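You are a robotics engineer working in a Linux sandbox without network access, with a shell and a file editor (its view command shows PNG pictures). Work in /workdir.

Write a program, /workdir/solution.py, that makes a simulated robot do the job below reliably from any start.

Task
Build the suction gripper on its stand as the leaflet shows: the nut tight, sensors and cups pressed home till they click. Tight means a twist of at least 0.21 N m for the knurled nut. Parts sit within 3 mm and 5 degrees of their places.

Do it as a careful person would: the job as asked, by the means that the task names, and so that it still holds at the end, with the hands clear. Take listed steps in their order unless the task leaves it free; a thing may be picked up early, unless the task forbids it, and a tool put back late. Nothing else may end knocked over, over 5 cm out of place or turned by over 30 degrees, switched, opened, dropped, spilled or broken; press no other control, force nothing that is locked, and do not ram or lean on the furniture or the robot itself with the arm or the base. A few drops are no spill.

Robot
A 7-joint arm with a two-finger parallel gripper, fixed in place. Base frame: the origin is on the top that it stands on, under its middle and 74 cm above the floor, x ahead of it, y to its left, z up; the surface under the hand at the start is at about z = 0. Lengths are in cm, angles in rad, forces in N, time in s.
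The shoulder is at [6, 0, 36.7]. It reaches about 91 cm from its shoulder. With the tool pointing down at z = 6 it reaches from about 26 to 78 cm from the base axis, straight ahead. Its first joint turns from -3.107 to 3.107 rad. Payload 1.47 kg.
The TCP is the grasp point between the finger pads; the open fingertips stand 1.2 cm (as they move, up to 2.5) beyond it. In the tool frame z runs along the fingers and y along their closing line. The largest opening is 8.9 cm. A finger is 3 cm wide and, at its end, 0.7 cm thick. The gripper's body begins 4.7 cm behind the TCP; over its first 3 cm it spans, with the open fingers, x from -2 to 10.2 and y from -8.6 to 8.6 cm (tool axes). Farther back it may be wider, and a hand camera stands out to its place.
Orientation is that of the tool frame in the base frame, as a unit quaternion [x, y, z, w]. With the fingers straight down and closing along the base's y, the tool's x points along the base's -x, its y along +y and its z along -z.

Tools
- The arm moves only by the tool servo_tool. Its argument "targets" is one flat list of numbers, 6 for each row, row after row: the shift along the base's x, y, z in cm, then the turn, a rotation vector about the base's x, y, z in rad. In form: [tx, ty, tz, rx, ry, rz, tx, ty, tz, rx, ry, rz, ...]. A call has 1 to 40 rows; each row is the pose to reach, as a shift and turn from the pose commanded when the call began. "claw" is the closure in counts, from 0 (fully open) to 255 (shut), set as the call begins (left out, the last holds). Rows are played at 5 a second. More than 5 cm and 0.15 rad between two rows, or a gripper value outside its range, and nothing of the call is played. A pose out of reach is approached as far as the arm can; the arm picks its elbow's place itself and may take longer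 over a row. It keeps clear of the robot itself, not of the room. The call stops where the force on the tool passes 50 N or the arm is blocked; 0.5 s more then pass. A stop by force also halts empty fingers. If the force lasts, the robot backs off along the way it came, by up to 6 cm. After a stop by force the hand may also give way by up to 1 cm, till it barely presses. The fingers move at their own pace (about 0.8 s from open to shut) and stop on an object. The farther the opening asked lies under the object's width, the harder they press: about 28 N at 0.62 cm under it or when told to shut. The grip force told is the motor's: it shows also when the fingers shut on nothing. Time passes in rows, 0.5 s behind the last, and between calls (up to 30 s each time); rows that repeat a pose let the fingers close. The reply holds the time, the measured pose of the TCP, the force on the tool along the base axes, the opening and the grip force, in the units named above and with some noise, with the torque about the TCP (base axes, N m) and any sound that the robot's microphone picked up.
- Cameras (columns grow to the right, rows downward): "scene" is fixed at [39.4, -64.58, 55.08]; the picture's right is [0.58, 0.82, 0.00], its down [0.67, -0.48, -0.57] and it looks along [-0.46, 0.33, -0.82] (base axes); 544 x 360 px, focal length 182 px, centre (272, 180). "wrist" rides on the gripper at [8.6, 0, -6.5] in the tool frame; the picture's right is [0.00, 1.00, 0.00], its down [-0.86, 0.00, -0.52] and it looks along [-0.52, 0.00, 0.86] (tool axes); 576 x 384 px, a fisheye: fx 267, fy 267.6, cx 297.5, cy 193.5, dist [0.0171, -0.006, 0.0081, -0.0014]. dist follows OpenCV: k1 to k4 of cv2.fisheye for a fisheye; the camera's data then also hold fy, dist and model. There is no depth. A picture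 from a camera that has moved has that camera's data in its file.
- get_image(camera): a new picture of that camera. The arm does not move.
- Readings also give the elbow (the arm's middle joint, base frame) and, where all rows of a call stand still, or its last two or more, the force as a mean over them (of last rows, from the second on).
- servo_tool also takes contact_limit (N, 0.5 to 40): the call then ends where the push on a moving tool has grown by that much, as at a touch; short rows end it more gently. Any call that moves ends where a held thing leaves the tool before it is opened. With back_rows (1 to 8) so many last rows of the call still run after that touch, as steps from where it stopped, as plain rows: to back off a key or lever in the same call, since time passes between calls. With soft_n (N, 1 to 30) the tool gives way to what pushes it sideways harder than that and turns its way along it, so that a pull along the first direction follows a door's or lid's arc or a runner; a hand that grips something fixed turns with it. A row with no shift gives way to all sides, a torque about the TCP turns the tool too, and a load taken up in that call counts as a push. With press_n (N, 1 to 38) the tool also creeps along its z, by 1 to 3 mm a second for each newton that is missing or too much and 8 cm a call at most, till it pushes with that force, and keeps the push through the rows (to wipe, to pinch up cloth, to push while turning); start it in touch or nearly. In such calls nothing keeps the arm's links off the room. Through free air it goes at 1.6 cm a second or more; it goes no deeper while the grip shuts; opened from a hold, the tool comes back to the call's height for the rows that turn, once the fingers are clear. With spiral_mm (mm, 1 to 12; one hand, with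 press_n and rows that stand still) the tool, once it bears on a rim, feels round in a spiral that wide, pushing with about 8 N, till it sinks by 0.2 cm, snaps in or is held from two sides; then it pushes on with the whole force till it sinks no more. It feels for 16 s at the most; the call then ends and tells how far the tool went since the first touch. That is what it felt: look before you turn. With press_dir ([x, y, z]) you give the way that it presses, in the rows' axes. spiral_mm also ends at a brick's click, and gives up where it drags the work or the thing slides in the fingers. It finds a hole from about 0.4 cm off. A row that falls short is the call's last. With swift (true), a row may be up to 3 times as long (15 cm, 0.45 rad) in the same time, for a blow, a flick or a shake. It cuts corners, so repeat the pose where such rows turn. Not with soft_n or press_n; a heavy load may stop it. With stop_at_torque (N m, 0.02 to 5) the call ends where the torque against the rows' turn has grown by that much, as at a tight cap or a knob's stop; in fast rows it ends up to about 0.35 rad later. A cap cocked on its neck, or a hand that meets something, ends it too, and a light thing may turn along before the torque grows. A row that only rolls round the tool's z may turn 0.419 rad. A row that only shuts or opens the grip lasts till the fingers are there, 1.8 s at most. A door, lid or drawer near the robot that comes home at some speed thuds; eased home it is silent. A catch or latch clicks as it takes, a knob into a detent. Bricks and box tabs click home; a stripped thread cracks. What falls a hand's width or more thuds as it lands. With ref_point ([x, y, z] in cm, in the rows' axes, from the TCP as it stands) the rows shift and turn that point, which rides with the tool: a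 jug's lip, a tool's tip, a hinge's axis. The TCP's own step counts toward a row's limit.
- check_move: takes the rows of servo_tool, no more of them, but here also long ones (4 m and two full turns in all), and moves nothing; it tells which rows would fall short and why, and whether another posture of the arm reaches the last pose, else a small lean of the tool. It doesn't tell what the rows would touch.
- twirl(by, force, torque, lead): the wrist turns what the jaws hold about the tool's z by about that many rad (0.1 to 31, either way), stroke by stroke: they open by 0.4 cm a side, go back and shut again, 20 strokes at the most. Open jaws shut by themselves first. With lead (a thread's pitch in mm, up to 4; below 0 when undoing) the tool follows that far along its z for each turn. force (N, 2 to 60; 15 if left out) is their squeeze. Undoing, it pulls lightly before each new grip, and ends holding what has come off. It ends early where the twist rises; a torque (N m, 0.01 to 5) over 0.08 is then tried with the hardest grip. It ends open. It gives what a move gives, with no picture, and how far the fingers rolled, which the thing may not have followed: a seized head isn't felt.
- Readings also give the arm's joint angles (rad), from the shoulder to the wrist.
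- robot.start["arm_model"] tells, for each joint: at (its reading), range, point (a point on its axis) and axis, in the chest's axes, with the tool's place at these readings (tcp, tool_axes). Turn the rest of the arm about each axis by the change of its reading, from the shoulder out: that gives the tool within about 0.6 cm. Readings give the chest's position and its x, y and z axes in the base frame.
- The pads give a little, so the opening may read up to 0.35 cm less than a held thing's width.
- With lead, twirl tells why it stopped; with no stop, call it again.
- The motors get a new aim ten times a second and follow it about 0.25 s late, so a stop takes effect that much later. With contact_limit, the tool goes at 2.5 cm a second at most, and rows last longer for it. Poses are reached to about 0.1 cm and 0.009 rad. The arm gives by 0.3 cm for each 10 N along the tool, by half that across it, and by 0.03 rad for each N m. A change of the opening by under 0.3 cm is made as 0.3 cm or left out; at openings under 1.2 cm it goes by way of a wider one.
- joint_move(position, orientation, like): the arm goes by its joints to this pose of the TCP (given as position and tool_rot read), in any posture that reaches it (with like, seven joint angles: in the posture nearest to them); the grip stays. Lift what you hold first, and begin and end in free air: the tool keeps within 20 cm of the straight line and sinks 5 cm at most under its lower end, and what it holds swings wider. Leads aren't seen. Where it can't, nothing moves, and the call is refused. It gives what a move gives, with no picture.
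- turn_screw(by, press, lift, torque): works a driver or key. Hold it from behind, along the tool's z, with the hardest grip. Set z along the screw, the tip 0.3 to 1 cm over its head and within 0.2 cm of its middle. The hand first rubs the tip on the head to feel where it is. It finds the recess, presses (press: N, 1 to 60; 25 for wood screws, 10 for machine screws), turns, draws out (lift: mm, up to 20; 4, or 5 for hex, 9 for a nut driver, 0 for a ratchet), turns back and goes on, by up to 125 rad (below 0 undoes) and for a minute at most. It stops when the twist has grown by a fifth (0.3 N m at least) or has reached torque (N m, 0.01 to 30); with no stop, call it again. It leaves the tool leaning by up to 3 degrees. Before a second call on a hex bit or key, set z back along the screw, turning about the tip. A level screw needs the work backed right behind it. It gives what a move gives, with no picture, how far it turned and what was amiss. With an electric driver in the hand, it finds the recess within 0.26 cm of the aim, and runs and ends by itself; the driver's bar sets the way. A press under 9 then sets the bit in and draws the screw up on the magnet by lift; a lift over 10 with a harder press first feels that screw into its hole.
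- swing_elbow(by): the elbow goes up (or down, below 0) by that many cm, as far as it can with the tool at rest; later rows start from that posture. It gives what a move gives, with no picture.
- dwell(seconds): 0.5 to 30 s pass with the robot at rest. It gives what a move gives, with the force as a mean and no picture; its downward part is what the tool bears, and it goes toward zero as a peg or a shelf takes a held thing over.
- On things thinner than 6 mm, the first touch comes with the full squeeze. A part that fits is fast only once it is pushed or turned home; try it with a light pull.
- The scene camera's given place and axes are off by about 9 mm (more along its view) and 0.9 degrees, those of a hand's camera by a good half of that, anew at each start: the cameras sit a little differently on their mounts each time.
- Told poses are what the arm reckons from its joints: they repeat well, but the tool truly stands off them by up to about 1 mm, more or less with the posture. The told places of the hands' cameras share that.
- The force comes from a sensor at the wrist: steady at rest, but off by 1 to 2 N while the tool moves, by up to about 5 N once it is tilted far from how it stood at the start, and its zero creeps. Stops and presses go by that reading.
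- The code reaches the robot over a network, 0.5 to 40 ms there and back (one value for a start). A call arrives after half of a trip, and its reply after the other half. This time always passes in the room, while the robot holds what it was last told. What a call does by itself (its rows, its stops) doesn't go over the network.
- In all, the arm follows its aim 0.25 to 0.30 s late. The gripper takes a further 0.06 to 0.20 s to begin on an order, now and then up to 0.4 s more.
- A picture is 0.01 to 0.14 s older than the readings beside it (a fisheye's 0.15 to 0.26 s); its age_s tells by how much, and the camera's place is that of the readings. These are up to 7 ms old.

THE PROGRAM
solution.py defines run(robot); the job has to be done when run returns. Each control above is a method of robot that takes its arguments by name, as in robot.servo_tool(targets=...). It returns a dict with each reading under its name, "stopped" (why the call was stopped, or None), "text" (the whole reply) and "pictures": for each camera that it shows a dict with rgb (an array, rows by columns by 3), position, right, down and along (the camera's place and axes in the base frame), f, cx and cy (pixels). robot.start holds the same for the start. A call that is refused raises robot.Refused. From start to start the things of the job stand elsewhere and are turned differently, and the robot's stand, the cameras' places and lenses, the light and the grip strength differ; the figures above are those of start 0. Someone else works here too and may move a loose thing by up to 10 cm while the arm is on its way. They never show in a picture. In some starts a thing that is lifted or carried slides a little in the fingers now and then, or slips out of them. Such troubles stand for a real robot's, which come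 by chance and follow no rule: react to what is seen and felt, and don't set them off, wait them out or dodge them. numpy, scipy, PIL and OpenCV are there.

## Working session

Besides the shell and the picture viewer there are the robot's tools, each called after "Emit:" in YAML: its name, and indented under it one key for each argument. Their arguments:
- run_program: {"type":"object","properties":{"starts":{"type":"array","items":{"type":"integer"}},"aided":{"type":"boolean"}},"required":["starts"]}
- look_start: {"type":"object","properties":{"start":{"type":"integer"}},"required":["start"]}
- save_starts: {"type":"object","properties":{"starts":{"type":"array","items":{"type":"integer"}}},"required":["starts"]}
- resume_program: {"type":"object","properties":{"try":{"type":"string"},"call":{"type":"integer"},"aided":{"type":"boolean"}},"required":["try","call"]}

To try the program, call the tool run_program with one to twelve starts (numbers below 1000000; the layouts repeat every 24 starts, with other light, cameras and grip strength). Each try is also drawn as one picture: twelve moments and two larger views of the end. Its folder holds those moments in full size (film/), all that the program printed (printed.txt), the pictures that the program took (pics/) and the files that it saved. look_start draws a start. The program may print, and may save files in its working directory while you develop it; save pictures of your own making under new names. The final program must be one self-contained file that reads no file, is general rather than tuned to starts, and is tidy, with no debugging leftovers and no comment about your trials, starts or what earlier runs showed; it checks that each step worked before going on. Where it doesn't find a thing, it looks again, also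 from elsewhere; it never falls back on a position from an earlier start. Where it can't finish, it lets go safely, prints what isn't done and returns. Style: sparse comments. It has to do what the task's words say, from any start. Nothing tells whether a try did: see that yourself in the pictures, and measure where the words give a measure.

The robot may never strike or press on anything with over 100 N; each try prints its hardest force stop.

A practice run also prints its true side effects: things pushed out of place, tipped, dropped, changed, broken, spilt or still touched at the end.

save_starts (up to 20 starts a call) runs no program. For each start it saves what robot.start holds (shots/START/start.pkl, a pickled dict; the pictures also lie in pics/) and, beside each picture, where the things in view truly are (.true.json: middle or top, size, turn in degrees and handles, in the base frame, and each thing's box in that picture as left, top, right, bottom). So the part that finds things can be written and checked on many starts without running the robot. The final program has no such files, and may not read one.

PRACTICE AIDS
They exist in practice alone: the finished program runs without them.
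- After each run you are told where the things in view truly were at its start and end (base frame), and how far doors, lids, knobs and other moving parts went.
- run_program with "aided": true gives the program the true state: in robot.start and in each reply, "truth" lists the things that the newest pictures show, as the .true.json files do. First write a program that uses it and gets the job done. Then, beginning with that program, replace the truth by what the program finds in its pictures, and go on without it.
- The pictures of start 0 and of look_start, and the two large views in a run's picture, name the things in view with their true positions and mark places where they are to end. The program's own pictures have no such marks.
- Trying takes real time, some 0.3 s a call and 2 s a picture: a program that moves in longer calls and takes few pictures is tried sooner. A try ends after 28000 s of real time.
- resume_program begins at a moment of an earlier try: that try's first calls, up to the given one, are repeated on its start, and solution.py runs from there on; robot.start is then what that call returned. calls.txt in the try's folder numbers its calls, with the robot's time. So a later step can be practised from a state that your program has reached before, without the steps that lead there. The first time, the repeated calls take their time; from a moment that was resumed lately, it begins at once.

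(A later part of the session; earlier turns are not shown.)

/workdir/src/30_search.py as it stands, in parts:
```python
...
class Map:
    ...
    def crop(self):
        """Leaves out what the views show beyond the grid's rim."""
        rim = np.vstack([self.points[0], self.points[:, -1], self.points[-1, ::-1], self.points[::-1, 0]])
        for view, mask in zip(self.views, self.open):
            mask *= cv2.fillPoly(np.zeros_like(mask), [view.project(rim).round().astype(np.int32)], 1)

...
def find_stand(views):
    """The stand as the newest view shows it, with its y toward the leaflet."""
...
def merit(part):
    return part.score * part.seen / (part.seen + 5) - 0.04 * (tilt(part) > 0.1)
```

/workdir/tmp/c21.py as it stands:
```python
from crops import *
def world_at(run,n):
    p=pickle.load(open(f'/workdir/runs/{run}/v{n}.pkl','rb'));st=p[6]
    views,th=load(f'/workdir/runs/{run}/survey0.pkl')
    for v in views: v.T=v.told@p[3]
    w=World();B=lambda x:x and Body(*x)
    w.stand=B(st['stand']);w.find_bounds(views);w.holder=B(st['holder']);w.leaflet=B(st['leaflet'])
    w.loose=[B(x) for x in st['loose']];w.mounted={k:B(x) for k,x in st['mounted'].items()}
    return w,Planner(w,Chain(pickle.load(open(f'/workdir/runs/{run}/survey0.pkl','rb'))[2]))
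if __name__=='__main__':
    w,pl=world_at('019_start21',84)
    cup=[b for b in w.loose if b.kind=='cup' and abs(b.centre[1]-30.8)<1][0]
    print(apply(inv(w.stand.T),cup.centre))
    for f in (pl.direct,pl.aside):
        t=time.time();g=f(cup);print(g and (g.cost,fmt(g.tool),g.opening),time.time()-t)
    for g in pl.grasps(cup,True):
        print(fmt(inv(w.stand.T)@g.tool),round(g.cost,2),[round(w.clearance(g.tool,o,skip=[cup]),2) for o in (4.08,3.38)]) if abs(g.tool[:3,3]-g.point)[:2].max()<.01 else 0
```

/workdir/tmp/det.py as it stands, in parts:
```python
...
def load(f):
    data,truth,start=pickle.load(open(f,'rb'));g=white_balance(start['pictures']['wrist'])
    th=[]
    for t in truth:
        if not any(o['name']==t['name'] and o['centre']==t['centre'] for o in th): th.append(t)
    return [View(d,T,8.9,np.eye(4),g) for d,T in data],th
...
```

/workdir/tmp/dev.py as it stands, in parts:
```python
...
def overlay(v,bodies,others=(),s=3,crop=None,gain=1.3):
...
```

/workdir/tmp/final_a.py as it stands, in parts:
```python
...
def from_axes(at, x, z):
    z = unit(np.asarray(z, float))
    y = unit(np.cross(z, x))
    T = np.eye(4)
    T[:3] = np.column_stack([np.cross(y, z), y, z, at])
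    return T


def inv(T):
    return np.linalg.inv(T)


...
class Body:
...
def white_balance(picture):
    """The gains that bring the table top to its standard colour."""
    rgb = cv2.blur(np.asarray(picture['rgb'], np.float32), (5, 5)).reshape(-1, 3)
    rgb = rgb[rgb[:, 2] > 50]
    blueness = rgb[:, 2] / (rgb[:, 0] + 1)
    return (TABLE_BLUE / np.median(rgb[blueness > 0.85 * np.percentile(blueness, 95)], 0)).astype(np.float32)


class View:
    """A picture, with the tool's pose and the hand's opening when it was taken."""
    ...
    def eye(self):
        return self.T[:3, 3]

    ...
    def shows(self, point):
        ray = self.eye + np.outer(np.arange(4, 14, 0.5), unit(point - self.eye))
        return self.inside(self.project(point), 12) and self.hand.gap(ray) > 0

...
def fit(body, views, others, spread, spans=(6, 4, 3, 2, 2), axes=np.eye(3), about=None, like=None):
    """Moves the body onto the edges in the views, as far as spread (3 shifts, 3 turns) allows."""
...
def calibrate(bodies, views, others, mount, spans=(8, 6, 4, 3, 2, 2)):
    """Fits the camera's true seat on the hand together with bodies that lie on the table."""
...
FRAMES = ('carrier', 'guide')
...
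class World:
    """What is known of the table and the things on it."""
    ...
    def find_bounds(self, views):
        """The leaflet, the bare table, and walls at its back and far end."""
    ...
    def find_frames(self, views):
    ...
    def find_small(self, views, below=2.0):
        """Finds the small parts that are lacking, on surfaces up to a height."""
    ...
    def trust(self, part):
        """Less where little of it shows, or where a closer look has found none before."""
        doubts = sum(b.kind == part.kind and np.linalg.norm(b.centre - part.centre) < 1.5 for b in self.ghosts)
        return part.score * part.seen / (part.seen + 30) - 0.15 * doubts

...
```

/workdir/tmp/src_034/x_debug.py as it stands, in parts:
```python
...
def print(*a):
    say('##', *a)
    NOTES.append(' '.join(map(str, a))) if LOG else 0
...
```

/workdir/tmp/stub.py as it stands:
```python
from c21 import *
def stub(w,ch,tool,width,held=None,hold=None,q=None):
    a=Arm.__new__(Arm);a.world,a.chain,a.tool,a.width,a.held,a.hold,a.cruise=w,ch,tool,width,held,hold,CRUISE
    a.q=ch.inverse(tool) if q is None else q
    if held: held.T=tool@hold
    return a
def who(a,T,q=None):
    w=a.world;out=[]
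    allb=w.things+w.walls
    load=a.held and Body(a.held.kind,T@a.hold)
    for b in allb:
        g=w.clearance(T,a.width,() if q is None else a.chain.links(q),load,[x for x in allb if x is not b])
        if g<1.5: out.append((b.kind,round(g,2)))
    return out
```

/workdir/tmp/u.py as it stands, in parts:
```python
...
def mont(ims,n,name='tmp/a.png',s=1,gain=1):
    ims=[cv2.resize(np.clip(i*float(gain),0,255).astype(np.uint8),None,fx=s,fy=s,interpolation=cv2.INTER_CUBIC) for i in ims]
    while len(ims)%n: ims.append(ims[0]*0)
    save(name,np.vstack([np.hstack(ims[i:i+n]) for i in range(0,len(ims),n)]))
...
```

Emit:
run_program:
  starts: [58,59,60,61,62,63,64,65,66,67,68,69]

```text
start 58: the program ran to its end; ended at 864 s after 469 calls; force stops 0; side effects: none; picture: runs/037_start58/film.png
truly, at the start (base frame, cm): carrier frame middle [33.9, -5.5, 1.2], turned 77.0 degrees; guide frame middle [21.7, 18.0, 0.5], turned -71.0 degrees; cup stem middle [46.3, -21.0, 3.2], turned 100.0 degrees; cup stem middle [69.0, -10.9, 3.2], turned 105.0 degrees; cup stem middle [52.9, 2.0, 3.2], turned -143.0 degrees; cup stem middle [77.5, -36.5, 3.2], turned 5.0 degrees; suction cup middle [57.5, -10.1, 2.1], turned 175.0 degrees; suction cup middle [66.3, -6.9, 1.1], turned -137.0 degrees; suction cup middle [51.5, -29.2, 1.1], turned -154.0 degrees; suction cup middle [65.4, -24.7, 2.7], turned 131.0 degrees; board sensor middle [82.1, -19.3, 2.0], turned -13.0 degrees; board sensor middle [51.5, -39.0, 2.0], turned -40.0 degrees; knurled nut middle [74.9, -31.3, 0.8], turned 148.0 degrees; leaflet middle [71.9, 6.8, 13.3], turned -46.0 degrees; parts holder middle [65.9, -23.7, 0.8], turned -47.0 degrees
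truly, at the end (base frame, cm): carrier frame middle [52.7, -8.1, 7.4], turned -44.0 degrees; guide frame middle [52.6, -8.1, 9.1], turned 136.0 degrees; cup stem middle [45.8, -7.3, 9.4], turned 82.0 degrees; cup stem middle [51.7, -1.2, 9.4], turned 82.0 degrees; cup stem middle [53.7, -14.9, 9.4], turned 171.0 degrees; cup stem middle [59.5, -9.0, 9.4], turned -13.0 degrees; suction cup middle [59.5, -9.0, 12.9], turned 155.0 degrees; suction cup middle [45.8, -7.3, 12.9], turned -56.0 degrees; suction cup middle [53.7, -14.9, 12.9], turned -168.0 degrees; suction cup middle [51.7, -1.2, 12.9], turned 108.0 degrees; board sensor middle [56.6, -11.9, 10.4], turned -41.0 degrees; board sensor middle [48.7, -4.3, 10.4], turned -43.0 degrees; knurled nut middle [52.7, -8.1, 10.1], turned 104.0 degrees; leaflet middle [71.9, 6.8, 13.3], turned -46.0 degrees; parts holder middle [65.9, -23.7, 0.8], turned -47.0 degrees
The gripper is built.

start 59: the program ran to its end; ended at 737 s after 411 calls; force stops 0; side effects: none; picture: runs/037_start59/film.png
truly, at the start (base frame, cm): carrier frame middle [32.4, 17.2, 1.2], turned -155.0 degrees; guide frame middle [22.0, 31.0, 0.5], turned -52.0 degrees; cup stem middle [26.0, 6.2, 3.2], turned 145.0 degrees; cup stem middle [50.6, 9.0, 3.2], turned 62.0 degrees; cup stem middle [59.5, 1.2, 3.2], turned 102.0 degrees; cup stem middle [48.4, -29.4, 3.2], turned -2.0 degrees; suction cup middle [59.1, -3.4, 1.1], turned 147.0 degrees; suction cup middle [39.6, -13.2, 1.1], turned -51.0 degrees; suction cup middle [65.6, -17.7, 2.7], turned -107.0 degrees; suction cup middle [73.0, -15.8, 1.1], turned 108.0 degrees; board sensor middle [46.7, 13.5, 2.0], turned -73.0 degrees; board sensor middle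 [73.2, -4.3, 2.0], turned -21.0 degrees; knurled nut middle [50.2, -20.8, 1.0], turned -143.0 degrees; leaflet middle [61.0, 18.8, 13.3], turned -47.0 degrees
truly, at the end (base frame, cm): carrier frame middle [42.1, 2.5, 7.4], turned 135.0 degrees; guide frame middle [42.0, 2.5, 9.1], turned 135.0 degrees; cup stem middle [35.2, 3.4, 9.4], turned 87.0 degrees; cup stem middle [41.2, 9.4, 9.4], turned 23.0 degrees; cup stem middle [43.0, -4.4, 9.4], turned 74.0 degrees; cup stem middle [49.0, 1.6, 9.4], turned -11.0 degrees; suction cup middle [43.0, -4.4, 12.9], turned 96.0 degrees; suction cup middle [35.2, 3.4, 12.9], turned -45.0 degrees; suction cup middle [41.2, 9.4, 12.9], turned -135.0 degrees; suction cup middle [49.0, 1.6, 12.9], turned 30.0 degrees; board sensor middle [38.1, 6.4, 10.4], turned -106.0 degrees; board sensor middle [45.9, -1.4, 10.4], turned -16.0 degrees; knurled nut middle [42.1, 2.5, 10.1], turned -103.0 degrees; leaflet middle [61.0, 18.8, 13.3], turned -47.0 degrees; parts holder middle [59.4, -17.4, 0.8], turned -45.0 degrees
The gripper is built.

start 60: the program ran to its end; ended at 2472 s after 1151 calls; force stops 0; side effects: none; picture: runs/037_start60/film.png
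truly, at the start (base frame, cm): carrier frame middle [32.1, -14.3, 1.2], turned 103.0 degrees; guide frame middle [23.7, 5.6, 0.5], turned -62.0 degrees; cup stem middle [17.5, -30.7, 3.2], turned 121.0 degrees; cup stem middle [18.9, -43.5, 3.2], turned 13.0 degrees; cup stem middle [44.3, -68.7, 3.2], turned 22.0 degrees; cup stem middle [40.7, -58.4, 3.2], turned -117.0 degrees; suction cup middle [19.9, -38.1, 1.1], turned 76.0 degrees; suction cup middle [17.6, -71.2, 1.1], turned -167.0 degrees; suction cup middle [24.5, -72.8, 1.1], turned -47.0 degrees; suction cup middle [27.1, -38.1, 2.1], turned 24.0 degrees; board sensor middle [38.7, -35.8, 2.0], turned 68.0 degrees; board sensor middle [-0.4, -60.0, 2.0], turned -152.0 degrees; knurled nut middle [13.2, -45.3, 0.8], turned 25.0 degrees; parts holder middle [25.5, -56.0, 0.8], turned -90.0 degrees
truly, at the end (base frame, cm): carrier frame middle [26.5, -33.0, 7.4], turned 90.0 degrees; guide frame middle [26.5, -33.0, 9.1], turned -91.0 degrees; cup stem middle [22.4, -27.5, 9.4], turned 100.0 degrees; cup stem middle [30.8, -27.6, 9.4], turned -4.0 degrees; cup stem middle [30.7, -38.6, 9.4], turned -6.0 degrees; suction cup middle [22.4, -27.5, 12.9], turned -37.0 degrees; suction cup middle [30.8, -27.6, 12.9], turned -173.0 degrees; suction cup middle [22.3, -38.5, 12.9], turned -61.0 degrees; board sensor middle [26.5, -27.5, 10.4], turned 86.0 degrees; board sensor middle [26.4, -38.5, 10.4], turned -146.0 degrees; knurled nut middle [26.5, -33.0, 10.1], turned -12.0 degrees; parts holder middle [25.5, -56.0, 0.8], turned -90.0 degrees; leaflet middle [52.4, -33.0, 13.3], turned -90.0 degrees
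the cup is not where it was; trying again
the cup is not where it was; trying again
no cup was found; trying again
the cup is not where it was; trying again
the arm did not get there; looking from elsewhere
the arm did not get there; looking from elsewhere
no cup was found; trying again
the arm did not get there; looking from elsewhere
no cup was found; trying again
no cup was found; trying again
no cup was found; trying again
the arm did not get there; trying again
the cup is not where it was; trying again
the arm did not get there; looking from elsewhere
the arm did not get there; looking from elsewhere
no cup was found; trying again
no cup was found; trying again
no cup was found; trying again
Giving up: no cup was found.
Not mounted: cup.

start 61: the program ran to its end; ended at 826 s after 485 calls; force stops 0; side effects: none; picture: runs/037_start61/film.png
truly, at the start (base frame, cm): carrier frame middle [23.3, 28.1, 1.2], turned 160.0 degrees; guide frame middle [2.5, 29.9, 0.5], turned -143.0 degrees; cup stem middle [43.8, 34.4, 3.2], turned 5.0 degrees; cup stem middle [34.0, 3.6, 3.2], turned -176.0 degrees; cup stem middle [59.0, 30.9, 3.2], turned 96.0 degrees; cup stem middle [66.7, 30.6, 3.2], turned 88.0 degrees; suction cup middle [76.1, 12.4, 1.1], turned -74.0 degrees; suction cup middle [76.9, 30.0, 1.1], turned -137.0 degrees; suction cup middle [45.8, 29.5, 1.1], turned -131.0 degrees; suction cup middle [72.3, 24.4, 1.1], turned 25.0 degrees; board sensor middle [43.4, 16.0, 2.0], turned -3.0 degrees; board sensor middle [41.1, 27.5, 2.0], turned 121.0 degrees; knurled nut middle [69.9, 7.9, 0.8], turned -129.0 degrees
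truly, at the end (base frame, cm): carrier frame middle [38.0, 21.5, 7.4], turned 179.0 degrees; guide frame middle [38.0, 21.6, 9.1], turned 179.0 degrees; cup stem middle [32.6, 25.8, 9.4], turned -22.0 degrees; cup stem middle [32.5, 17.4, 9.4], turned 174.0 degrees; cup stem middle [43.5, 17.2, 9.4], turned 65.0 degrees; cup stem middle [43.6, 25.6, 9.4], turned 61.0 degrees; suction cup middle [32.6, 25.8, 12.9], turned -84.0 degrees; suction cup middle [43.6, 25.6, 12.9], turned -158.0 degrees; suction cup middle [32.5, 17.4, 12.9], turned 166.0 degrees; suction cup middle [43.5, 17.2, 12.9], turned 21.0 degrees; board sensor middle [43.5, 21.5, 10.4], turned -27.0 degrees; board sensor middle [32.5, 21.6, 10.4], turned 83.0 degrees; knurled nut middle [38.0, 21.5, 10.1], turned -168.0 degrees; leaflet middle [36.6, 48.1, 13.3], turned 1.0 degrees; parts holder middle [61.0, 20.5, 0.8], turned 0.0 degrees
the way to the carrier is blocked; trying again
The gripper is built.

start 62: the program ran to its end; ended at 1458 s after 781 calls; force stops 0; side effects: none; picture: runs/037_start62/film.png
truly, at the start (base frame, cm): carrier frame middle [18.8, 14.3, 1.2], turned 8.0 degrees; guide frame middle [31.3, 39.9, 0.5], turned -129.0 degrees; cup stem middle [38.0, 5.3, 3.2], turned -21.0 degrees; cup stem middle [18.5, -25.1, 3.2], turned 81.0 degrees; cup stem middle [43.8, -23.1, 3.2], turned 74.0 degrees; cup stem middle [39.0, -3.7, 3.2], turned 175.0 degrees; suction cup middle [32.1, 7.0, 2.1], turned -154.0 degrees; suction cup middle [33.7, -2.7, 2.1], turned -152.0 degrees; suction cup middle [19.0, -33.8, 1.1], turned -9.0 degrees; suction cup middle [18.2, -20.0, 1.1], turned 63.0 degrees; board sensor middle [13.0, -14.2, 2.0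], turned -32.0 degrees; board sensor middle [25.5, -33.4, 2.0], turned 129.0 degrees; knurled nut middle [34.7, -34.4, 0.8], turned 137.0 degrees; parts holder middle [30.5, -21.0, 0.8], turned -90.0 degrees
truly, at the end (base frame, cm): carrier frame middle [31.5, 2.0, 7.4], turned 90.0 degrees; guide frame middle [31.4, 1.9, 9.1], turned -90.0 degrees; cup stem middle [27.3, -3.5, 9.4], turned -119.0 degrees; cup stem middle [27.3, 7.5, 9.4], turned 83.0 degrees; cup stem middle [35.7, 7.5, 9.4], turned 45.0 degrees; cup stem middle [35.7, -3.5, 9.4], turned 49.0 degrees; suction cup middle [35.7, -3.5, 12.9], turned 29.0 degrees; suction cup middle [35.7, 7.5, 12.9], turned -146.0 degrees; suction cup middle [27.3, -3.5, 12.9], turned -32.0 degrees; suction cup middle [27.3, 7.5, 12.9], turned 60.0 degrees; board sensor middle [31.4, -3.6, 10.4], turned -29.0 degrees; board sensor middle [31.4, 7.4, 10.4], turned 128.0 degrees; knurled nut middle [31.5, 2.0, 10.1], turned 93.0 degrees; leaflet middle [54.4, 4.6, 13.3], turned -95.0 degrees; parts holder middle [30.5, -21.0, 0.8], turned -90.0 degrees
the arm did not get there; trying again
the way to the sensor is blocked; trying again
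the arm did not get there; trying again
the way to the sensor is blocked; trying again
the way to the sensor is blocked; trying again
the arm did not get there; trying again
the way to the sensor is blocked; trying again
the way to the sensor is blocked; trying again
the way to the sensor is blocked; trying again
the arm did not get there; trying again
The gripper is built.

start 63: the program ran to its end; ended at 916 s after 514 calls; force stops 0; side effects: none; picture: runs/037_start63/film.png
truly, at the start (base frame, cm): carrier frame middle [10.4, 38.7, 1.2], turned 13.0 degrees; guide frame middle [-7.5, 37.6, 0.5], turned 8.0 degrees; cup stem middle [50.2, 5.9, 3.2], turned 16.0 degrees; cup stem middle [33.6, 12.0, 3.2], turned 57.0 degrees; cup stem middle [18.1, 19.9, 3.2], turned -153.0 degrees; cup stem middle [23.0, 24.3, 3.2], turned -116.0 degrees; suction cup middle [17.5, 32.0, 1.1], turned -167.0 degrees; suction cup middle [52.6, 42.6, 1.1], turned 79.0 degrees; suction cup middle [59.6, 36.9, 2.7], turned 49.0 degrees; suction cup middle [35.6, 24.9, 1.1], turned -83.0 degrees; board sensor middle [46.6, 14.2, 2.0], turned 16.0 degrees; board sensor middle [57.2, 16.2, 2.0], turned -119.0 degrees; knurled nut middle [63.2, 26.8, 0.8], turned -7.0 degrees; parts holder middle [51.0, 30.5, 0.8], turned 0.0 degrees
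truly, at the end (base frame, cm): carrier frame middle [28.1, 31.5, 7.4], turned 0.0 degrees; guide frame middle [28.1, 31.6, 9.1], turned 180.0 degrees; cup stem middle [33.6, 27.3, 9.4], turned 8.0 degrees; cup stem middle [22.6, 35.7, 9.4], turned 34.0 degrees; cup stem middle [22.6, 27.3, 9.4], turned 179.0 degrees; cup stem middle [33.6, 35.7, 9.4], turned 159.0 degrees; suction cup middle [33.6, 35.7, 12.9], turned 160.0 degrees; suction cup middle [22.6, 27.3, 12.9], turned 36.0 degrees; suction cup middle [22.6, 35.7, 12.9], turned 15.0 degrees; suction cup middle [33.6, 27.3, 12.9], turned -49.0 degrees; board sensor middle [22.6, 31.6, 10.4], turned -5.0 degrees; board sensor middle [33.6, 31.6, 10.4], turned -137.0 degrees; knurled nut middle [28.0, 31.5, 10.1], turned -91.0 degrees; leaflet middle [28.5, 57.6, 13.3], turned -2.0 degrees; parts holder middle [51.0, 30.5, 0.8], turned 0.0 degrees
the cup is not where it was; trying again
the carrier is not where it was; trying again
The gripper is built.

start 64: the program ran to its end; ended at 775 s after 424 calls; force stops 0; side effects: none; picture: runs/037_start64/film.png
truly, at the start (base frame, cm): carrier frame middle [19.8, 24.7, 1.2], turned 7.0 degrees; guide frame middle [1.8, 33.7, 0.5], turned -119.0 degrees; cup stem middle [34.9, 7.9, 3.2], turned 78.0 degrees; cup stem middle [53.7, 31.5, 3.2], turned 62.0 degrees; cup stem middle [48.6, 12.2, 3.2], turned 128.0 degrees; cup stem middle [74.9, 35.1, 3.2], turned 3.0 degrees; suction cup middle [42.7, 31.4, 1.1], turned 131.0 degrees; suction cup middle [60.1, 5.4, 1.1], turned -134.0 degrees; suction cup middle [69.3, 8.0, 1.1], turned -67.0 degrees; suction cup middle [75.2, 9.1, 1.1], turned -142.0 degrees; board sensor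 middle [62.5, 37.0, 2.0], turned -36.0 degrees; board sensor middle [52.4, 3.9, 2.0], turned 98.0 degrees; knurled nut middle [40.8, 13.9, 0.8], turned -132.0 degrees; leaflet middle [36.0, 46.6, 13.3], turned -3.0 degrees
truly, at the end (base frame, cm): carrier frame middle [38.0, 21.5, 7.4], turned 0.0 degrees; guide frame middle [38.1, 21.5, 9.1], turned 180.0 degrees; cup stem middle [32.6, 17.3, 9.4], turned 55.0 degrees; cup stem middle [43.6, 17.2, 9.4], turned 29.0 degrees; suction cup middle [32.6, 17.3, 12.9], turned 105.0 degrees; suction cup middle [32.6, 25.7, 12.9], turned -141.0 degrees; suction cup middle [43.6, 17.2, 12.9], turned -74.0 degrees; suction cup middle [43.6, 25.7, 12.9], turned -149.0 degrees; board sensor middle [43.6, 21.5, 10.4], turned -68.0 degrees; board sensor middle [32.6, 21.5, 10.4], turned 98.0 degrees; knurled nut middle [38.0, 21.5, 10.1], turned 112.0 degrees; leaflet middle [36.0, 46.6, 13.3], turned -3.0 degrees; parts holder middle [61.0, 20.5, 0.8], turned 0.0 degrees
The gripper is built.

start 65: the program ran to its end; ended at 903 s after 534 calls; force stops 0; side effects: none; picture: runs/037_start65/film.png
truly, at the start (base frame, cm): carrier frame middle [24.0, -11.6, 1.2], turned -3.0 degrees; guide frame middle [15.6, -26.4, 0.5], turned 4.0 degrees; cup stem middle [49.4, -19.5, 3.2], turned -11.0 degrees; cup stem middle [83.5, -8.9, 3.2], turned -120.0 degrees; cup stem middle [63.5, -0.1, 3.2], turned -49.0 degrees; cup stem middle [51.3, -4.5, 3.2], turned 129.0 degrees; suction cup middle [62.1, -10.7, 2.7], turned -179.0 degrees; suction cup middle [78.2, -23.5, 1.1], turned 38.0 degrees; suction cup middle [40.4, -21.9, 1.1], turned 3.0 degrees; suction cup middle [68.1, -28.2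, 1.1], turned 41.0 degrees; board sensor middle [49.3, -38.9, 2.0], turned 77.0 degrees; board sensor middle [71.9, -35.2, 2.0], turned -22.0 degrees; knurled nut middle [49.1, -28.9, 0.8], turned 169.0 degrees
truly, at the end (base frame, cm): carrier frame middle [43.0, -13.5, 7.4], turned -1.0 degrees; guide frame middle [42.9, -13.4, 9.1], turned -1.0 degrees; cup stem middle [37.4, -17.6, 9.4], turned 10.0 degrees; cup stem middle [48.4, -17.8, 9.4], turned -52.0 degrees; cup stem middle [37.6, -9.2, 9.4], turned 133.0 degrees; suction cup middle [37.4, -17.6, 12.9], turned -169.0 degrees; suction cup middle [48.6, -9.4, 12.9], turned 104.0 degrees; suction cup middle [48.4, -17.8, 12.9], turned 124.0 degrees; suction cup middle [37.6, -9.2, 12.9], turned 65.0 degrees; board sensor middle [37.4, -13.3, 10.4], turned 121.0 degrees; board sensor middle [48.4, -13.6, 10.4], turned 6.0 degrees; knurled nut middle [43.0, -13.5, 10.1], turned 157.0 degrees; leaflet middle [44.9, 12.7, 13.3], turned 1.0 degrees; parts holder middle [66.0, -14.5, 0.8], turned 0.0 degrees
the grip on the cup failed; trying again
the cup is not where it was; trying again
The gripper is built.

start 66: the program ran to its end; ended at 790 s after 448 calls; force stops 0; side effects: none; picture: runs/037_start66/film.png
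truly, at the start (base frame, cm): carrier frame middle [30.9, -19.1, 1.2], turned 18.0 degrees; guide frame middle [31.2, 2.0, 0.5], turned -57.0 degrees; cup stem middle [14.2, -33.7, 3.2], turned 87.0 degrees; cup stem middle [10.6, -51.6, 3.2], turned 71.0 degrees; cup stem middle [20.0, -44.9, 3.2], turned -60.0 degrees; cup stem middle [42.6, -37.0, 3.2], turned -93.0 degrees; suction cup middle [37.6, -43.3, 1.1], turned -172.0 degrees; suction cup middle [19.6, -56.7, 1.1], turned -138.0 degrees; suction cup middle [23.5, -51.8, 2.7], turned 24.0 degrees; suction cup middle [29.9, -48.8, 1.1], turned 109.0 degrees; board sensor middle [43.3, -49.0, 2.0], turned -29.0 degrees; board sensor middle [43.3, -64.9, 2.0], turned -141.0 degrees; knurled nut middle [23.3, -77.6, 0.8], turned 38.0 degrees; leaflet middle [56.4, -35.1, 13.3], turned -89.0 degrees; parts holder middle [30.5, -61.0, 0.8], turned -90.0 degrees
truly, at the end (base frame, cm): carrier frame middle [31.5, -38.0, 7.4], turned -90.0 degrees; guide frame middle [31.5, -38.1, 9.1], turned -90.0 degrees; cup stem middle [27.3, -32.6, 9.4], turned 71.0 degrees; cup stem middle [35.8, -43.5, 9.4], turned 66.0 degrees; cup stem middle [27.4, -43.6, 9.4], turned -77.0 degrees; cup stem middle [35.7, -32.5, 9.4], turned -122.0 degrees; suction cup middle [35.8, -43.5, 12.9], turned 102.0 degrees; suction cup middle [35.7, -32.5, 12.9], turned 147.0 degrees; suction cup middle [27.3, -32.6, 12.9], turned 5.0 degrees; suction cup middle [27.4, -43.6, 12.9], turned 118.0 degrees; board sensor middle [31.5, -32.6, 10.4], turned -52.0 degrees; board sensor middle [31.6, -43.6, 10.4], turned -171.0 degrees; knurled nut middle [31.5, -38.0, 10.1], turned -10.0 degrees; leaflet middle [56.4, -35.1, 13.3], turned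 -89.0 degrees; parts holder middle [30.5, -61.0, 0.8], turned -90.0 degrees
The gripper is built.

start 67: the program ran to its end; ended at 1008 s after 564 calls; force stops 0; side effects: none; picture: runs/037_start67/film.png
truly, at the start (base frame, cm): carrier frame middle [26.5, 9.9, 1.2], turned 96.0 degrees; guide frame middle [-1.8, 28.2, 0.5], turned -46.0 degrees; cup stem middle [41.8, 20.8, 3.2], turned -152.0 degrees; cup stem middle [43.8, 7.9, 3.2], turned 25.0 degrees; cup stem middle [64.4, 39.6, 3.2], turned 148.0 degrees; cup stem middle [54.0, 9.8, 3.2], turned 21.0 degrees; suction cup middle [73.1, 21.3, 1.1], turned -41.0 degrees; suction cup middle [42.4, 39.7, 1.1], turned 79.0 degrees; suction cup middle [59.3, 34.2, 1.1], turned -7.0 degrees; suction cup middle [60.4, 16.0, 1.1], turned 65.0 degrees; board sensor middle [37.4, 20.1, 2.0], turned 30.0 degrees; board sensor middle [22.4, 29.4, 2.0], turned 51.0 degrees; knurled nut middle [64.2, 25.5, 2.4], turned 128.0 degrees
truly, at the end (base frame, cm): carrier frame middle [33.0, 26.5, 7.4], turned 0.0 degrees; guide frame middle [33.0, 26.4, 9.1], turned -180.0 degrees; cup stem middle [38.6, 22.3, 9.4], turned -179.0 degrees; cup stem middle [27.6, 22.2, 9.4], turned 12.0 degrees; suction cup middle [38.5, 30.7, 12.9], turned -58.0 degrees; suction cup middle [27.6, 22.2, 12.9], turned 152.0 degrees; suction cup middle [27.5, 30.7, 12.9], turned -100.0 degrees; suction cup middle [38.6, 22.3, 12.9], turned -26.0 degrees; board sensor middle [27.5, 26.4, 10.4], turned 11.0 degrees; board sensor middle [38.5, 26.5, 10.4], turned -96.0 degrees; knurled nut middle [33.0, 26.5, 10.1], turned 78.0 degrees; leaflet middle [36.1, 53.0, 13.3], turned 1.0 degrees; parts holder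 middle [56.0, 25.5, 0.8], turned 0.0 degrees
the guide slipped out; trying again
the guide slipped out; trying again
a sensor has moved; trying again
the sensor slipped out; trying again
The gripper is built.

start 68: the program ran to its end; ended at 836 s after 474 calls; force stops 0; side effects: none; picture: runs/037_start68/film.png
truly, at the start (base frame, cm): carrier frame middle [38.7, 12.7, 1.2], turned -176.0 degrees; guide frame middle [19.7, 39.5, 0.5], turned 92.0 degrees; cup stem middle [84.2, 32.7, 3.2], turned 74.0 degrees; cup stem middle [82.4, 28.8, 3.2], turned -178.0 degrees; cup stem middle [60.6, 17.6, 3.2], turned -108.0 degrees; cup stem middle [53.2, 43.4, 3.2], turned -116.0 degrees; suction cup middle [50.2, 16.1, 1.1], turned 89.0 degrees; suction cup middle [40.0, 41.6, 1.1], turned 79.0 degrees; suction cup middle [59.1, 42.9, 1.1], turned 97.0 degrees; suction cup middle [48.1, 38.5, 1.1], turned -122.0 degrees; board sensor middle [40.9, 21.3, 2.0], turned 178.0 degrees; board sensor middle [49.5, 22.4, 2.0], turned 6.0 degrees; knurled nut middle [69.4, 24.3, 2.4], turned 145.0 degrees
truly, at the end (base frame, cm): carrier frame middle [48.0, 31.5, 7.4], turned 179.0 degrees; guide frame middle [48.0, 31.4, 9.1], turned -1.0 degrees; cup stem middle [53.7, 35.5, 9.4], turned 51.0 degrees; cup stem middle [53.5, 27.1, 9.4], turned 160.0 degrees; cup stem middle [42.7, 35.8, 9.4], turned -126.0 degrees; cup stem middle [42.5, 27.4, 9.4], turned -173.0 degrees; suction cup middle [42.5, 27.4, 12.9], turned 72.0 degrees; suction cup middle [42.7, 35.8, 12.9], turned -77.0 degrees; suction cup middle [53.7, 35.5, 12.9], turned 76.0 degrees; suction cup middle [53.5, 27.1, 12.9], turned 150.0 degrees; board sensor middle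 [42.5, 31.5, 10.4], turned 77.0 degrees; board sensor middle [53.5, 31.3, 10.4], turned -22.0 degrees; knurled nut middle [48.0, 31.5, 10.1], turned 96.0 degrees; leaflet middle [48.0, 57.4, 13.3], turned 0.0 degrees; parts holder middle [68.0, 30.9, 0.8], turned -4.0 degrees
the cup is not where it was; trying again
The gripper is built.

start 69: the program ran to its end; ended at 876 s after 480 calls; force stops 0; side effects: none; picture: runs/037_start69/film.png
truly, at the start (base frame, cm): carrier frame middle [44.3, 12.0, 1.2], turned 35.0 degrees; guide frame middle [21.3, 10.0, 0.5], turned -79.0 degrees; cup stem middle [58.7, 57.1, 3.2], turned 16.0 degrees; cup stem middle [24.5, 30.7, 3.2], turned 176.0 degrees; cup stem middle [49.9, 24.1, 3.2], turned -98.0 degrees; cup stem middle [60.9, 21.9, 3.2], turned -108.0 degrees; suction cup middle [39.7, 30.9, 1.1], turned -152.0 degrees; suction cup middle [40.3, 48.9, 1.1], turned 132.0 degrees; suction cup middle [65.5, 43.6, 1.1], turned -77.0 degrees; suction cup middle [44.8, 43.5, 2.7], turned -70.0 degrees; board sensor middle [43.0, 27.5, 2.0], turned 98.0 degrees; board sensor middle [44.5, 56.5, 2.0], turned -108.0 degrees; knurled nut middle [54.3, 59.7, 0.8], turned -178.0 degrees; leaflet middle [14.7, 46.7, 13.3], turned 46.0 degrees
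truly, at the end (base frame, cm): carrier frame middle [32.9, 28.0, 7.4], turned 44.0 degrees; guide frame middle [32.9, 27.9, 9.1], turned -136.0 degrees; cup stem middle [34.0, 34.8, 9.4], turned 13.0 degrees; cup stem middle [39.8, 28.8, 9.4], turned 163.0 degrees; cup stem middle [31.9, 21.1, 9.4], turned -82.0 degrees; cup stem middle [26.0, 27.2, 9.4], turned -85.0 degrees; suction cup middle [39.8, 28.8, 12.9], turned -149.0 degrees; suction cup middle [26.0, 27.2, 12.9], turned -150.0 degrees; suction cup middle [34.0, 34.8, 12.9], turned -55.0 degrees; suction cup middle [31.9, 21.1, 12.9], turned -74.0 degrees; board sensor middle [28.9, 24.1, 10.4], turned 105.0 degrees; board sensor middle [36.8, 31.7, 10.4], turned -121.0 degrees; knurled nut middle [32.9, 27.9, 10.1], turned 145.0 degrees; leaflet middle [14.7, 46.7, 13.3], turned 46.0 degrees; parts holder middle [49.8, 43.5, 0.8], turned 45.0 degrees
The gripper is built.
```

View /workdir/runs/037_start60/film.png

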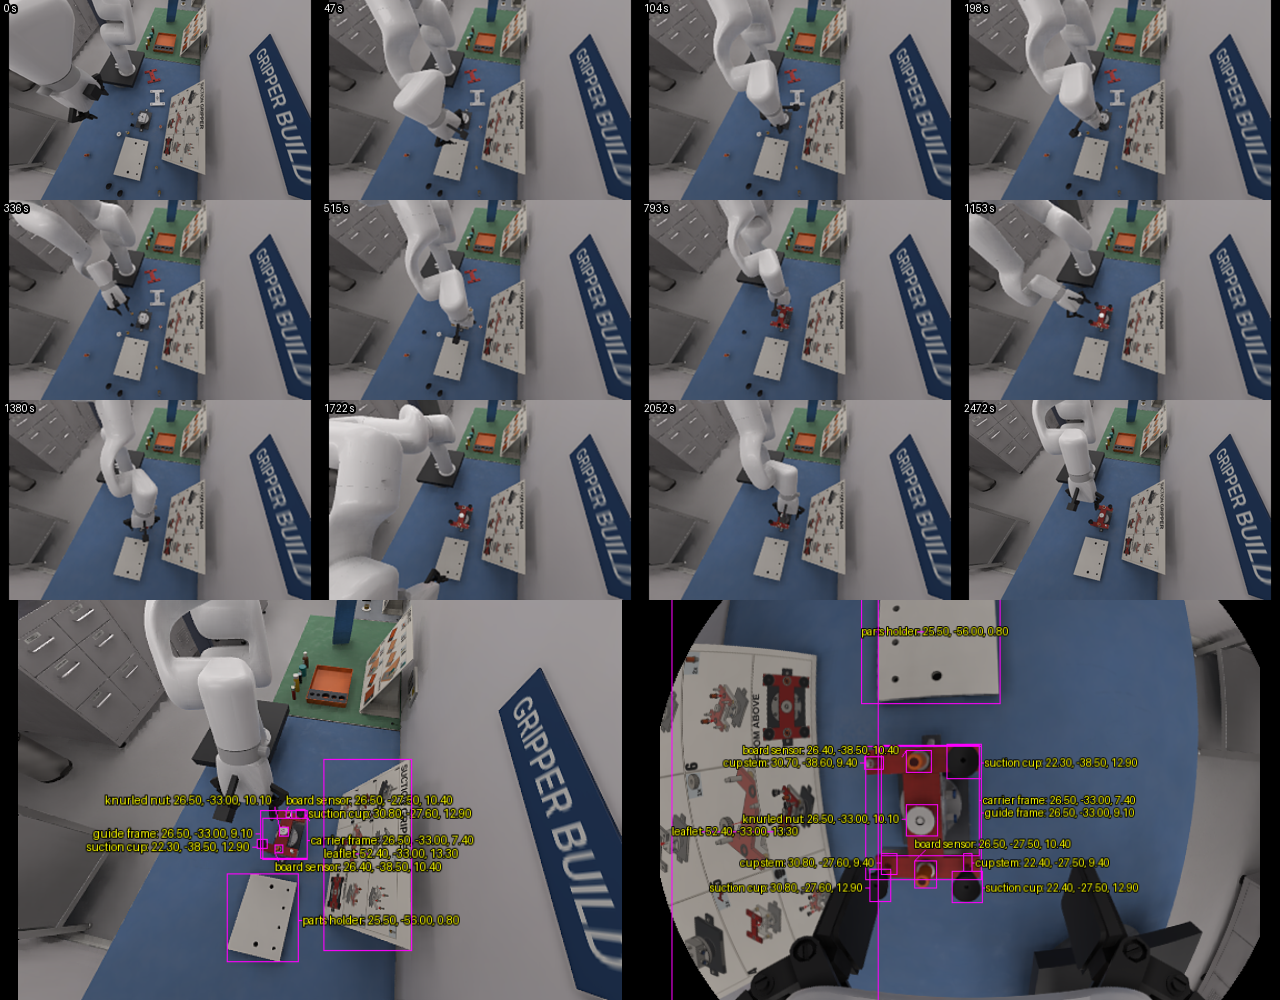

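```bash
cd /workdir; ls runs/037_start60/pics | wc -l; ls runs/037_start60/pics | head -8; cat runs/037_start60/pics/$(ls runs/037_start60/pics | grep json | sed -n 5p); grep get_image runs/037_start60/calls.txt | awk '{printf "%s ",$1}'; ls runs | grep -E "start(12|36|108)$"
```

```text
538
000_scene.json
000_scene.png
000_wrist.json
000_wrist.png
001_wrist.json
001_wrist.png
005_wrist.json
005_wrist.png
{"position": [26.47, -32.56, 23.93], "right": [0.4691, -0.8831, 0.0005], "down": [-0.8655, -0.4596, 0.1992], "along": [-0.1757, -0.0938, -0.98], "f": 267.0, "cx": 297.5, "cy": 193.5, "fy": 267.6, "dist": [0.0171, -0.006, 0.0081, -0.0014], "model": "fisheye", "age_s": 0.202}1 4 8 12 16 20 24 27 30 33 36 40 43 46 51 54 57 60 63 67 71 74 77 80 83 86 90 93 96 101 104 107 111 114 118 122 126 129 132 135 138 141 146 149 152 156 160 164 171 177 182 190 196 201 205 209 215 219 223 228 235 239 243 247 253 257 261 265 271 275 279 283 289 292 295 299 311 317 322 326 331 343 347 351 356 371 376 380 384 400 404 408 412 427 431 435 439 445 449 453 458 477 481 485 489 495 499 503 508 527 533 538 542 547 551 554 557 560 563 566 567 571 575 581 584 587 590 595 600 611 614 617 621 624 627 630 635 639 643 648 659 662 666 670 673 676 679 682 685 689 693 698 702 705 711 715 719 724 727 731 734 737 740 743 748 753 757 761 768 772 776 780 783 786 789 792 795 798 801 807 813 816 822 825 829 833 836 839 842 845 848 851 852 856 859 870 875 880 885 890 900 904 909 914 917 918 921 924 930 933 936 941 945 949 953 956 959 962 965 968 971 975 984 993 996 1001 1004 1008 1012 1015 1018 1021 1024 1027 1031 1035 1039 1043 1046 1052 1056 1060 1065 1068 1072 1075 1078 1081 1084 1088 1092 1096 1099 1104 1108 1112 1116 1119 1122 1125 1128 1131 1134 1138 1142 1145 1148 019_start12
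022_start12
024_start36
025_start36
031_start36
034_start108
```

```bash
cd /workdir/tmp; export OMP_NUM_THREADS=1 OPENBLAS_NUM_THREADS=1; head -8 dev.py; sed -n 9,21p dev.py; cat > pics.py <<'F'
from stub import *
import json
from PIL import Image
CAM=from_axes((8.6,0,-6.5),(0,1,0),(-0.515,0,0.857))
def pic(run,n):
    d=json.load(open(f'/workdir/runs/{run}/pics/{n:03d}_wrist.json')); d['rgb']=np.array(Image.open(f'/workdir/runs/{run}/pics/{n:03d}_wrist.png').convert('RGB')); return d
def nums(run): return sorted(int(f.split('/')[-1].split('_')[0]) for f in glob.glob(f'/workdir/runs/{run}/pics/*_wrist.png'))
def PV(run,a,b,mount=np.eye(4),width=8.9):
    g=white_balance(pic(run,0));out=[]
    for n in nums(run):
        if a<=n<=b and n:
            d=pic(run,n);v=View(d,from_axes(d['position'],d['right'],d['along'])@inv(CAM),width,mount,g);v.n=n;out.append(v)
    return out
F
cat > c44.py <<'F'
from pics import *
run='037_start60';print(nums(run)[:60])
vs=PV(run,0,180);c=np.array((27.1,-38.1,2.1))
vs=[v for v in vs if v.shows(c) and np.linalg.norm(v.eye-c)<30]
mont([crop(v,c,5,200,1.8) for v in vs][:30],6,'/workdir/tmp/o.png')
F
python3 c44.py
```

```text
import sys,glob,pickle,json,time
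sys.path.insert(0,'/workdir/tmp')
from u import mont,save
for _f in sorted(glob.glob('/workdir/src/[1-8]*.py')): exec(compile(open(_f).read(),_f,'exec'))
MOUNT0=from_axes([8.6,0,-6.5],[0,1,0],[-.518,0,.855])
def oldview(f,mount=None,width=8.9):
    c=pickle.load(open(f,'rb'))['pictures']['wrist'];T=from_axes(c['position'],c['right'],c['along'])
    return View(c,T@inv(MOUNT0),width,mount)
def overlay(v,bodies,others=(),s=3,crop=None,gain=1.3):
    im=cv2.resize(np.clip(v.rgb*gain,0,255).astype(np.uint8),None,fx=s,fy=s,interpolation=cv2.INTER_CUBIC)
    for b in bodies:
        m=Match(v,b,list(others))
        if not len(m.P): continue
        m.search(2)
        for q,o,w in zip(v.project(apply(b.T,m.P)),m.offset,m.weight):
            q=(q+.5)*s-.5
            cv2.circle(im,(int(round(q[0])),int(round(q[1]))),1,(0,255,0) if abs(o)<.8 and w>.5 else (255,0,255),-1)
    if crop is not None:
        c,r=crop;q=(v.project(np.asarray(c,float))+.5)*s
        im=cv2.getRectSubPix(im,(2*r,2*r),(float(q[0]),float(q[1])))
    return im
[0, 1, 5, 10, 14, 19, 24, 29, 33, 37, 40, 44, 49, 53, 57, 64, 67, 71, 75, 78, 83, 88, 91, 95, 98, 102, 105, 110, 113, 117, 123, 126, 129, 134, 137, 141, 146, 150, 154, 157, 160, 163, 167, 172, 175, 178, 183, 188, 192, 200, 206, 211, 220, 226, 232, 236, 240, 247, 251, 255]
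```

View /workdir/tmp/o.png

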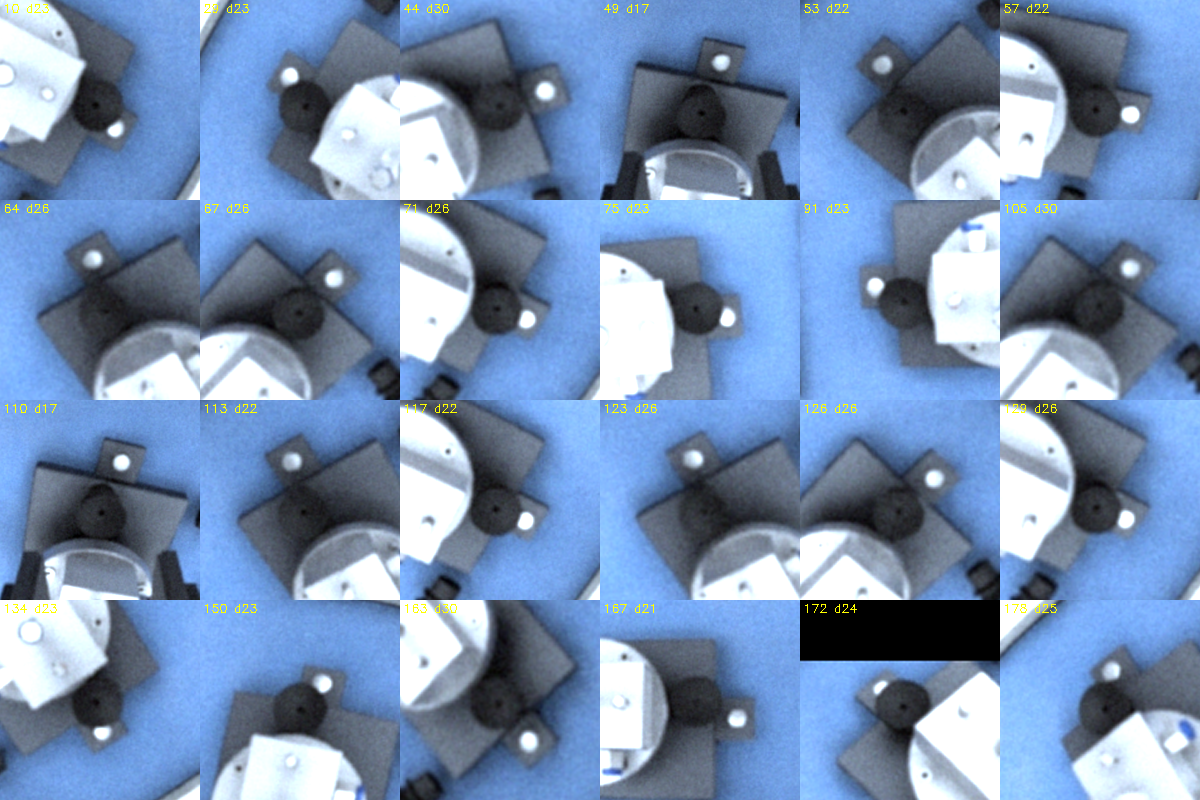

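```bash
cd /workdir/tmp; export OMP_NUM_THREADS=1 OPENBLAS_NUM_THREADS=1; cat >> pics.py <<'F'
def surveyed(run,last):
    views=PV(run,0,last);w=World();w.stand=find_stand(views[:2]);w.find_bounds(views)
    mount=calibrate([w.stand],views,w.things,np.eye(4));w.find_bounds(views);w.find_frames(views)
    mount=calibrate([b for b in w.things if b.kind in ('stand',*FRAMES)],views,w.things,mount);w.find_small(views)
    return w,mount,views
F
cat > c45.py <<'F'
from pics import *
run='037_start60'
w,mount,views=surveyed(run,44)
for p in w.loose: print(p.kind,fmt(p.T),round(p.score,2),p.seen,round(w.trust(p),2))
cup=min((b for b in w.loose if b.kind=='cup'),key=lambda b:np.linalg.norm(b.centre-(27.1,-38.1,2.1)))
T0=cup.T;others=[b for b in w.things if b is not cup];ims=[]
for ns in ([49],[53],[57],[49,53,57],[110],[113],[117],[110,113,117]):
    vs=[PV(run,n,n,mount,4.08)[0] for n in ns]
    b=fit(Body('cup',T0),vs,others,(0.5,0.5,0.02,0,0,0));print(ns,fmt(b.T),round(b.score,2),b.seen,round(merit(b),2),round(vs[0].grain,2))
    if len(ns)==1: ims.append(overlay(vs[0],[b],others,6,(b.centre,170),2.2))
mont(ims,3,'/workdir/tmp/o.png')
pickle.dump((mount,T0),open('s60.pkl','wb'))
F
python3 c45.py
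```

```text
guide [23.6   5.77  0.14] yaw -62.2 tilt 0 0.68 746 0.65
carrier [ 32.08 -14.07   0.03] yaw -77.0 tilt 0 0.6 632 0.57
stem [ 17.44 -30.58   0.01] yaw 0.0 tilt 0 0.62 336 0.57
stem [ 18.87 -43.34   0.05] yaw 0.0 tilt 0 0.59 336 0.54
stem [ 44.21 -68.52  -0.02] yaw 0.0 tilt 0 0.49 340 0.45
stem [ 40.59 -58.23   0.01] yaw 0.0 tilt 0 0.49 322 0.44
sensor [ 38.62 -35.62   0.02] yaw 0.0 tilt 0 0.72 266 0.64
sensor [ -0.39 -59.86   0.01] yaw 0.0 tilt 0 0.69 338 0.63
cup [ 17.54 -71.    -0.05] yaw 0.0 tilt 0 0.8 449 0.75
cup [ 24.46 -72.59  -0.05] yaw 0.0 tilt 0 0.78 446 0.73
cup [ 20.9  -38.     0.79] yaw 174.2 tilt 77 0.69 392 0.64
cup [ 27.02 -37.9    0.98] yaw 0.0 tilt 0 0.56 446 0.53
nut [ 13.17 -45.12  -0.01] yaw 0.0 tilt 0 0.71 303 0.65
[49] [ 27.01 -37.89   0.98] yaw 0.0 tilt 0 0.44 96 0.42 2.25
[53] [ 27.02 -37.98   0.98] yaw 0.0 tilt 0 0.29 115 0.27 2.54
[57] [ 27.01 -37.91   0.98] yaw 0.0 tilt 0 0.61 108 0.58 2.26
[49, 53, 57] [ 27.02 -37.92   0.99] yaw 0.0 tilt 0 0.44 316 0.43 2.25
[110] [ 26.97 -37.84   0.98] yaw 0.0 tilt 0 0.48 94 0.45 2.28
[113] [ 27.05 -37.9    0.98] yaw 0.0 tilt 0 0.25 110 0.24 2.51
[117] [ 27.05 -37.9    0.99] yaw 0.0 tilt 0 0.58 110 0.56 2.28
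[110, 113, 117] [ 27.02 -37.9    0.98] yaw 0.0 tilt 0 0.41 316 0.4 2.28
```

View /workdir/tmp/o.png

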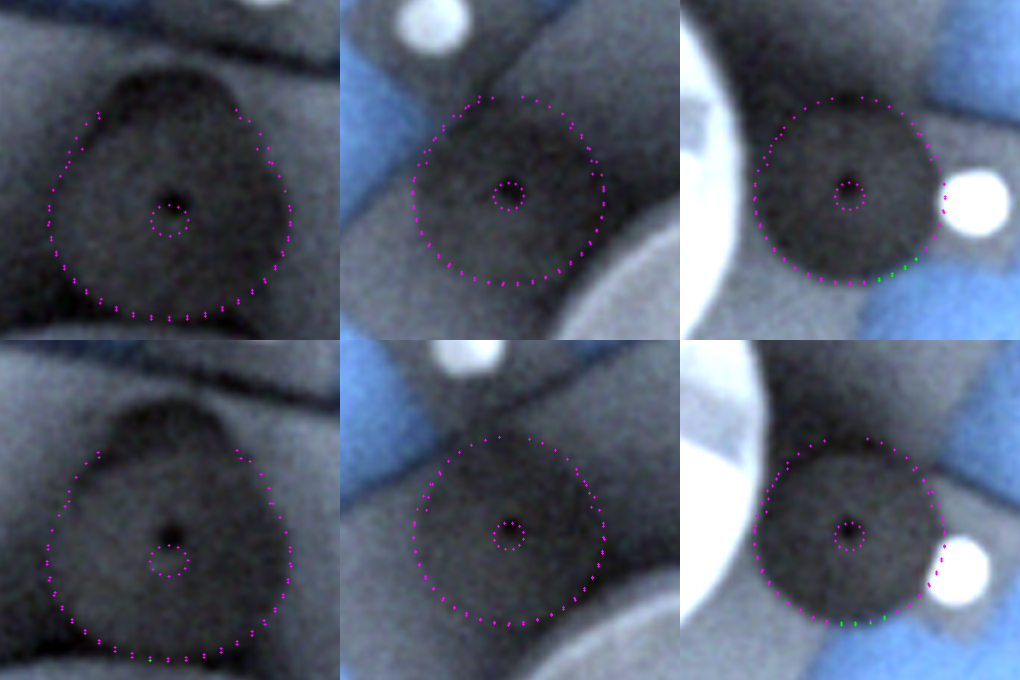

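```bash
cd /workdir/tmp; cat det.py | sed -n 10,40p; cat truth.py | head -20; ls ../runs/*/survey0.pkl | sed 's/.*start//; s/\/.*//' | sort -n | uniq | tr '\n' ' '; df -h /workdir | tail -1
```

```text
def detect(views,th,verbose=True):
    t0=time.time();w=World();w.stand=find_stand(views[:2]);mount=calibrate([w.stand],views,w.things,np.eye(4));w.find_bounds(views);w.find_frames(views);t1=time.time()
    sc=0;mount=calibrate([w.stand,w.holder]+w.loose,views,w.things,mount);t2=time.time()
    w.find_small(views);t3=time.time()
    print('mount',mount[:3,3].round(2),round(sc,2),'times',round(t1-t0,1),round(t2-t1,1),round(t3-t2,1),'leaf',round(w.leaflet.score,2),'holder',round(w.holder.score,2))
    used=set()
    for b in w.loose+[b for b in w.tried if b not in w.loose]:
        c=[(np.linalg.norm(b.centre-t['centre']),i) for i,t in enumerate(th) if KIND.get(t['name'])==b.kind];d,i=min(c) if c else (99,0)
        ok=b in w.loose and d<.5 and abs(np.degrees(tilt(b))-th[i]['tilt'])<20
        if b in w.loose: used.add(i)
        if verbose or (b in w.loose)!=(d<.5) or (b in w.loose and (not ok or b.score<.6)): print('  ','*' if b in w.loose else ' ',b.kind,b.centre.round(1),'tilt',round(np.degrees(tilt(b))),'score',round(b.score,2),b.seen,'peak',round(getattr(b,'peak',0),2),'err',round(d,2),th[i]['tilt'] if d<2 else '')
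    for i,t in enumerate(th):
        if i not in used and KIND.get(t['name']) in COUNTS: print('   MISSED',t['name'],t['centre'],t['tilt'])
    L=[t for t in th if t['name']=='leaflet']
    if L: print('   leaflet',apply(inv(w.leaflet.T),L[0]['centre']).round(1),round(np.degrees(heading(w.leaflet.T[:3,0]))-L[0]['yaw'],1))
    return w
if __name__=='__main__':
    for f in sys.argv[2:]:
        print(f);detect(*load(f),verbose=sys.argv[1]=='v')
import pickle,json,numpy as np,glob
KIND={'carrier frame':'carrier','guide frame':'guide','cup stem':'stem','suction cup':'cup','board sensor':'sensor','knurled nut':'nut','parts holder':'holder','leaflet':'leaflet'}
def things(s):
    out=[]
    for f in sorted(glob.glob(f'/workdir/shots/{s}/pics/*.true.json')):
        j=json.load(open(f)); j=j if isinstance(j,list) else j['things']
        for t in j:
            if not any(o['name']==t['name'] and o['centre']==t['centre'] for o in out): out.append(t)
    return out
0 1 2 3 4 5 6 7 8 9 10 11 12 13 14 15 16 17 18 19 20 21 22 23 24 25 26 27 28 29 30 31 32 33 34 35 36 37 38 39 40 41 42 43 44 45 100 101 102 103 104 105 106 107 108 109 110 111 112 /dev/vda        252G   14G   68G  17% /
```

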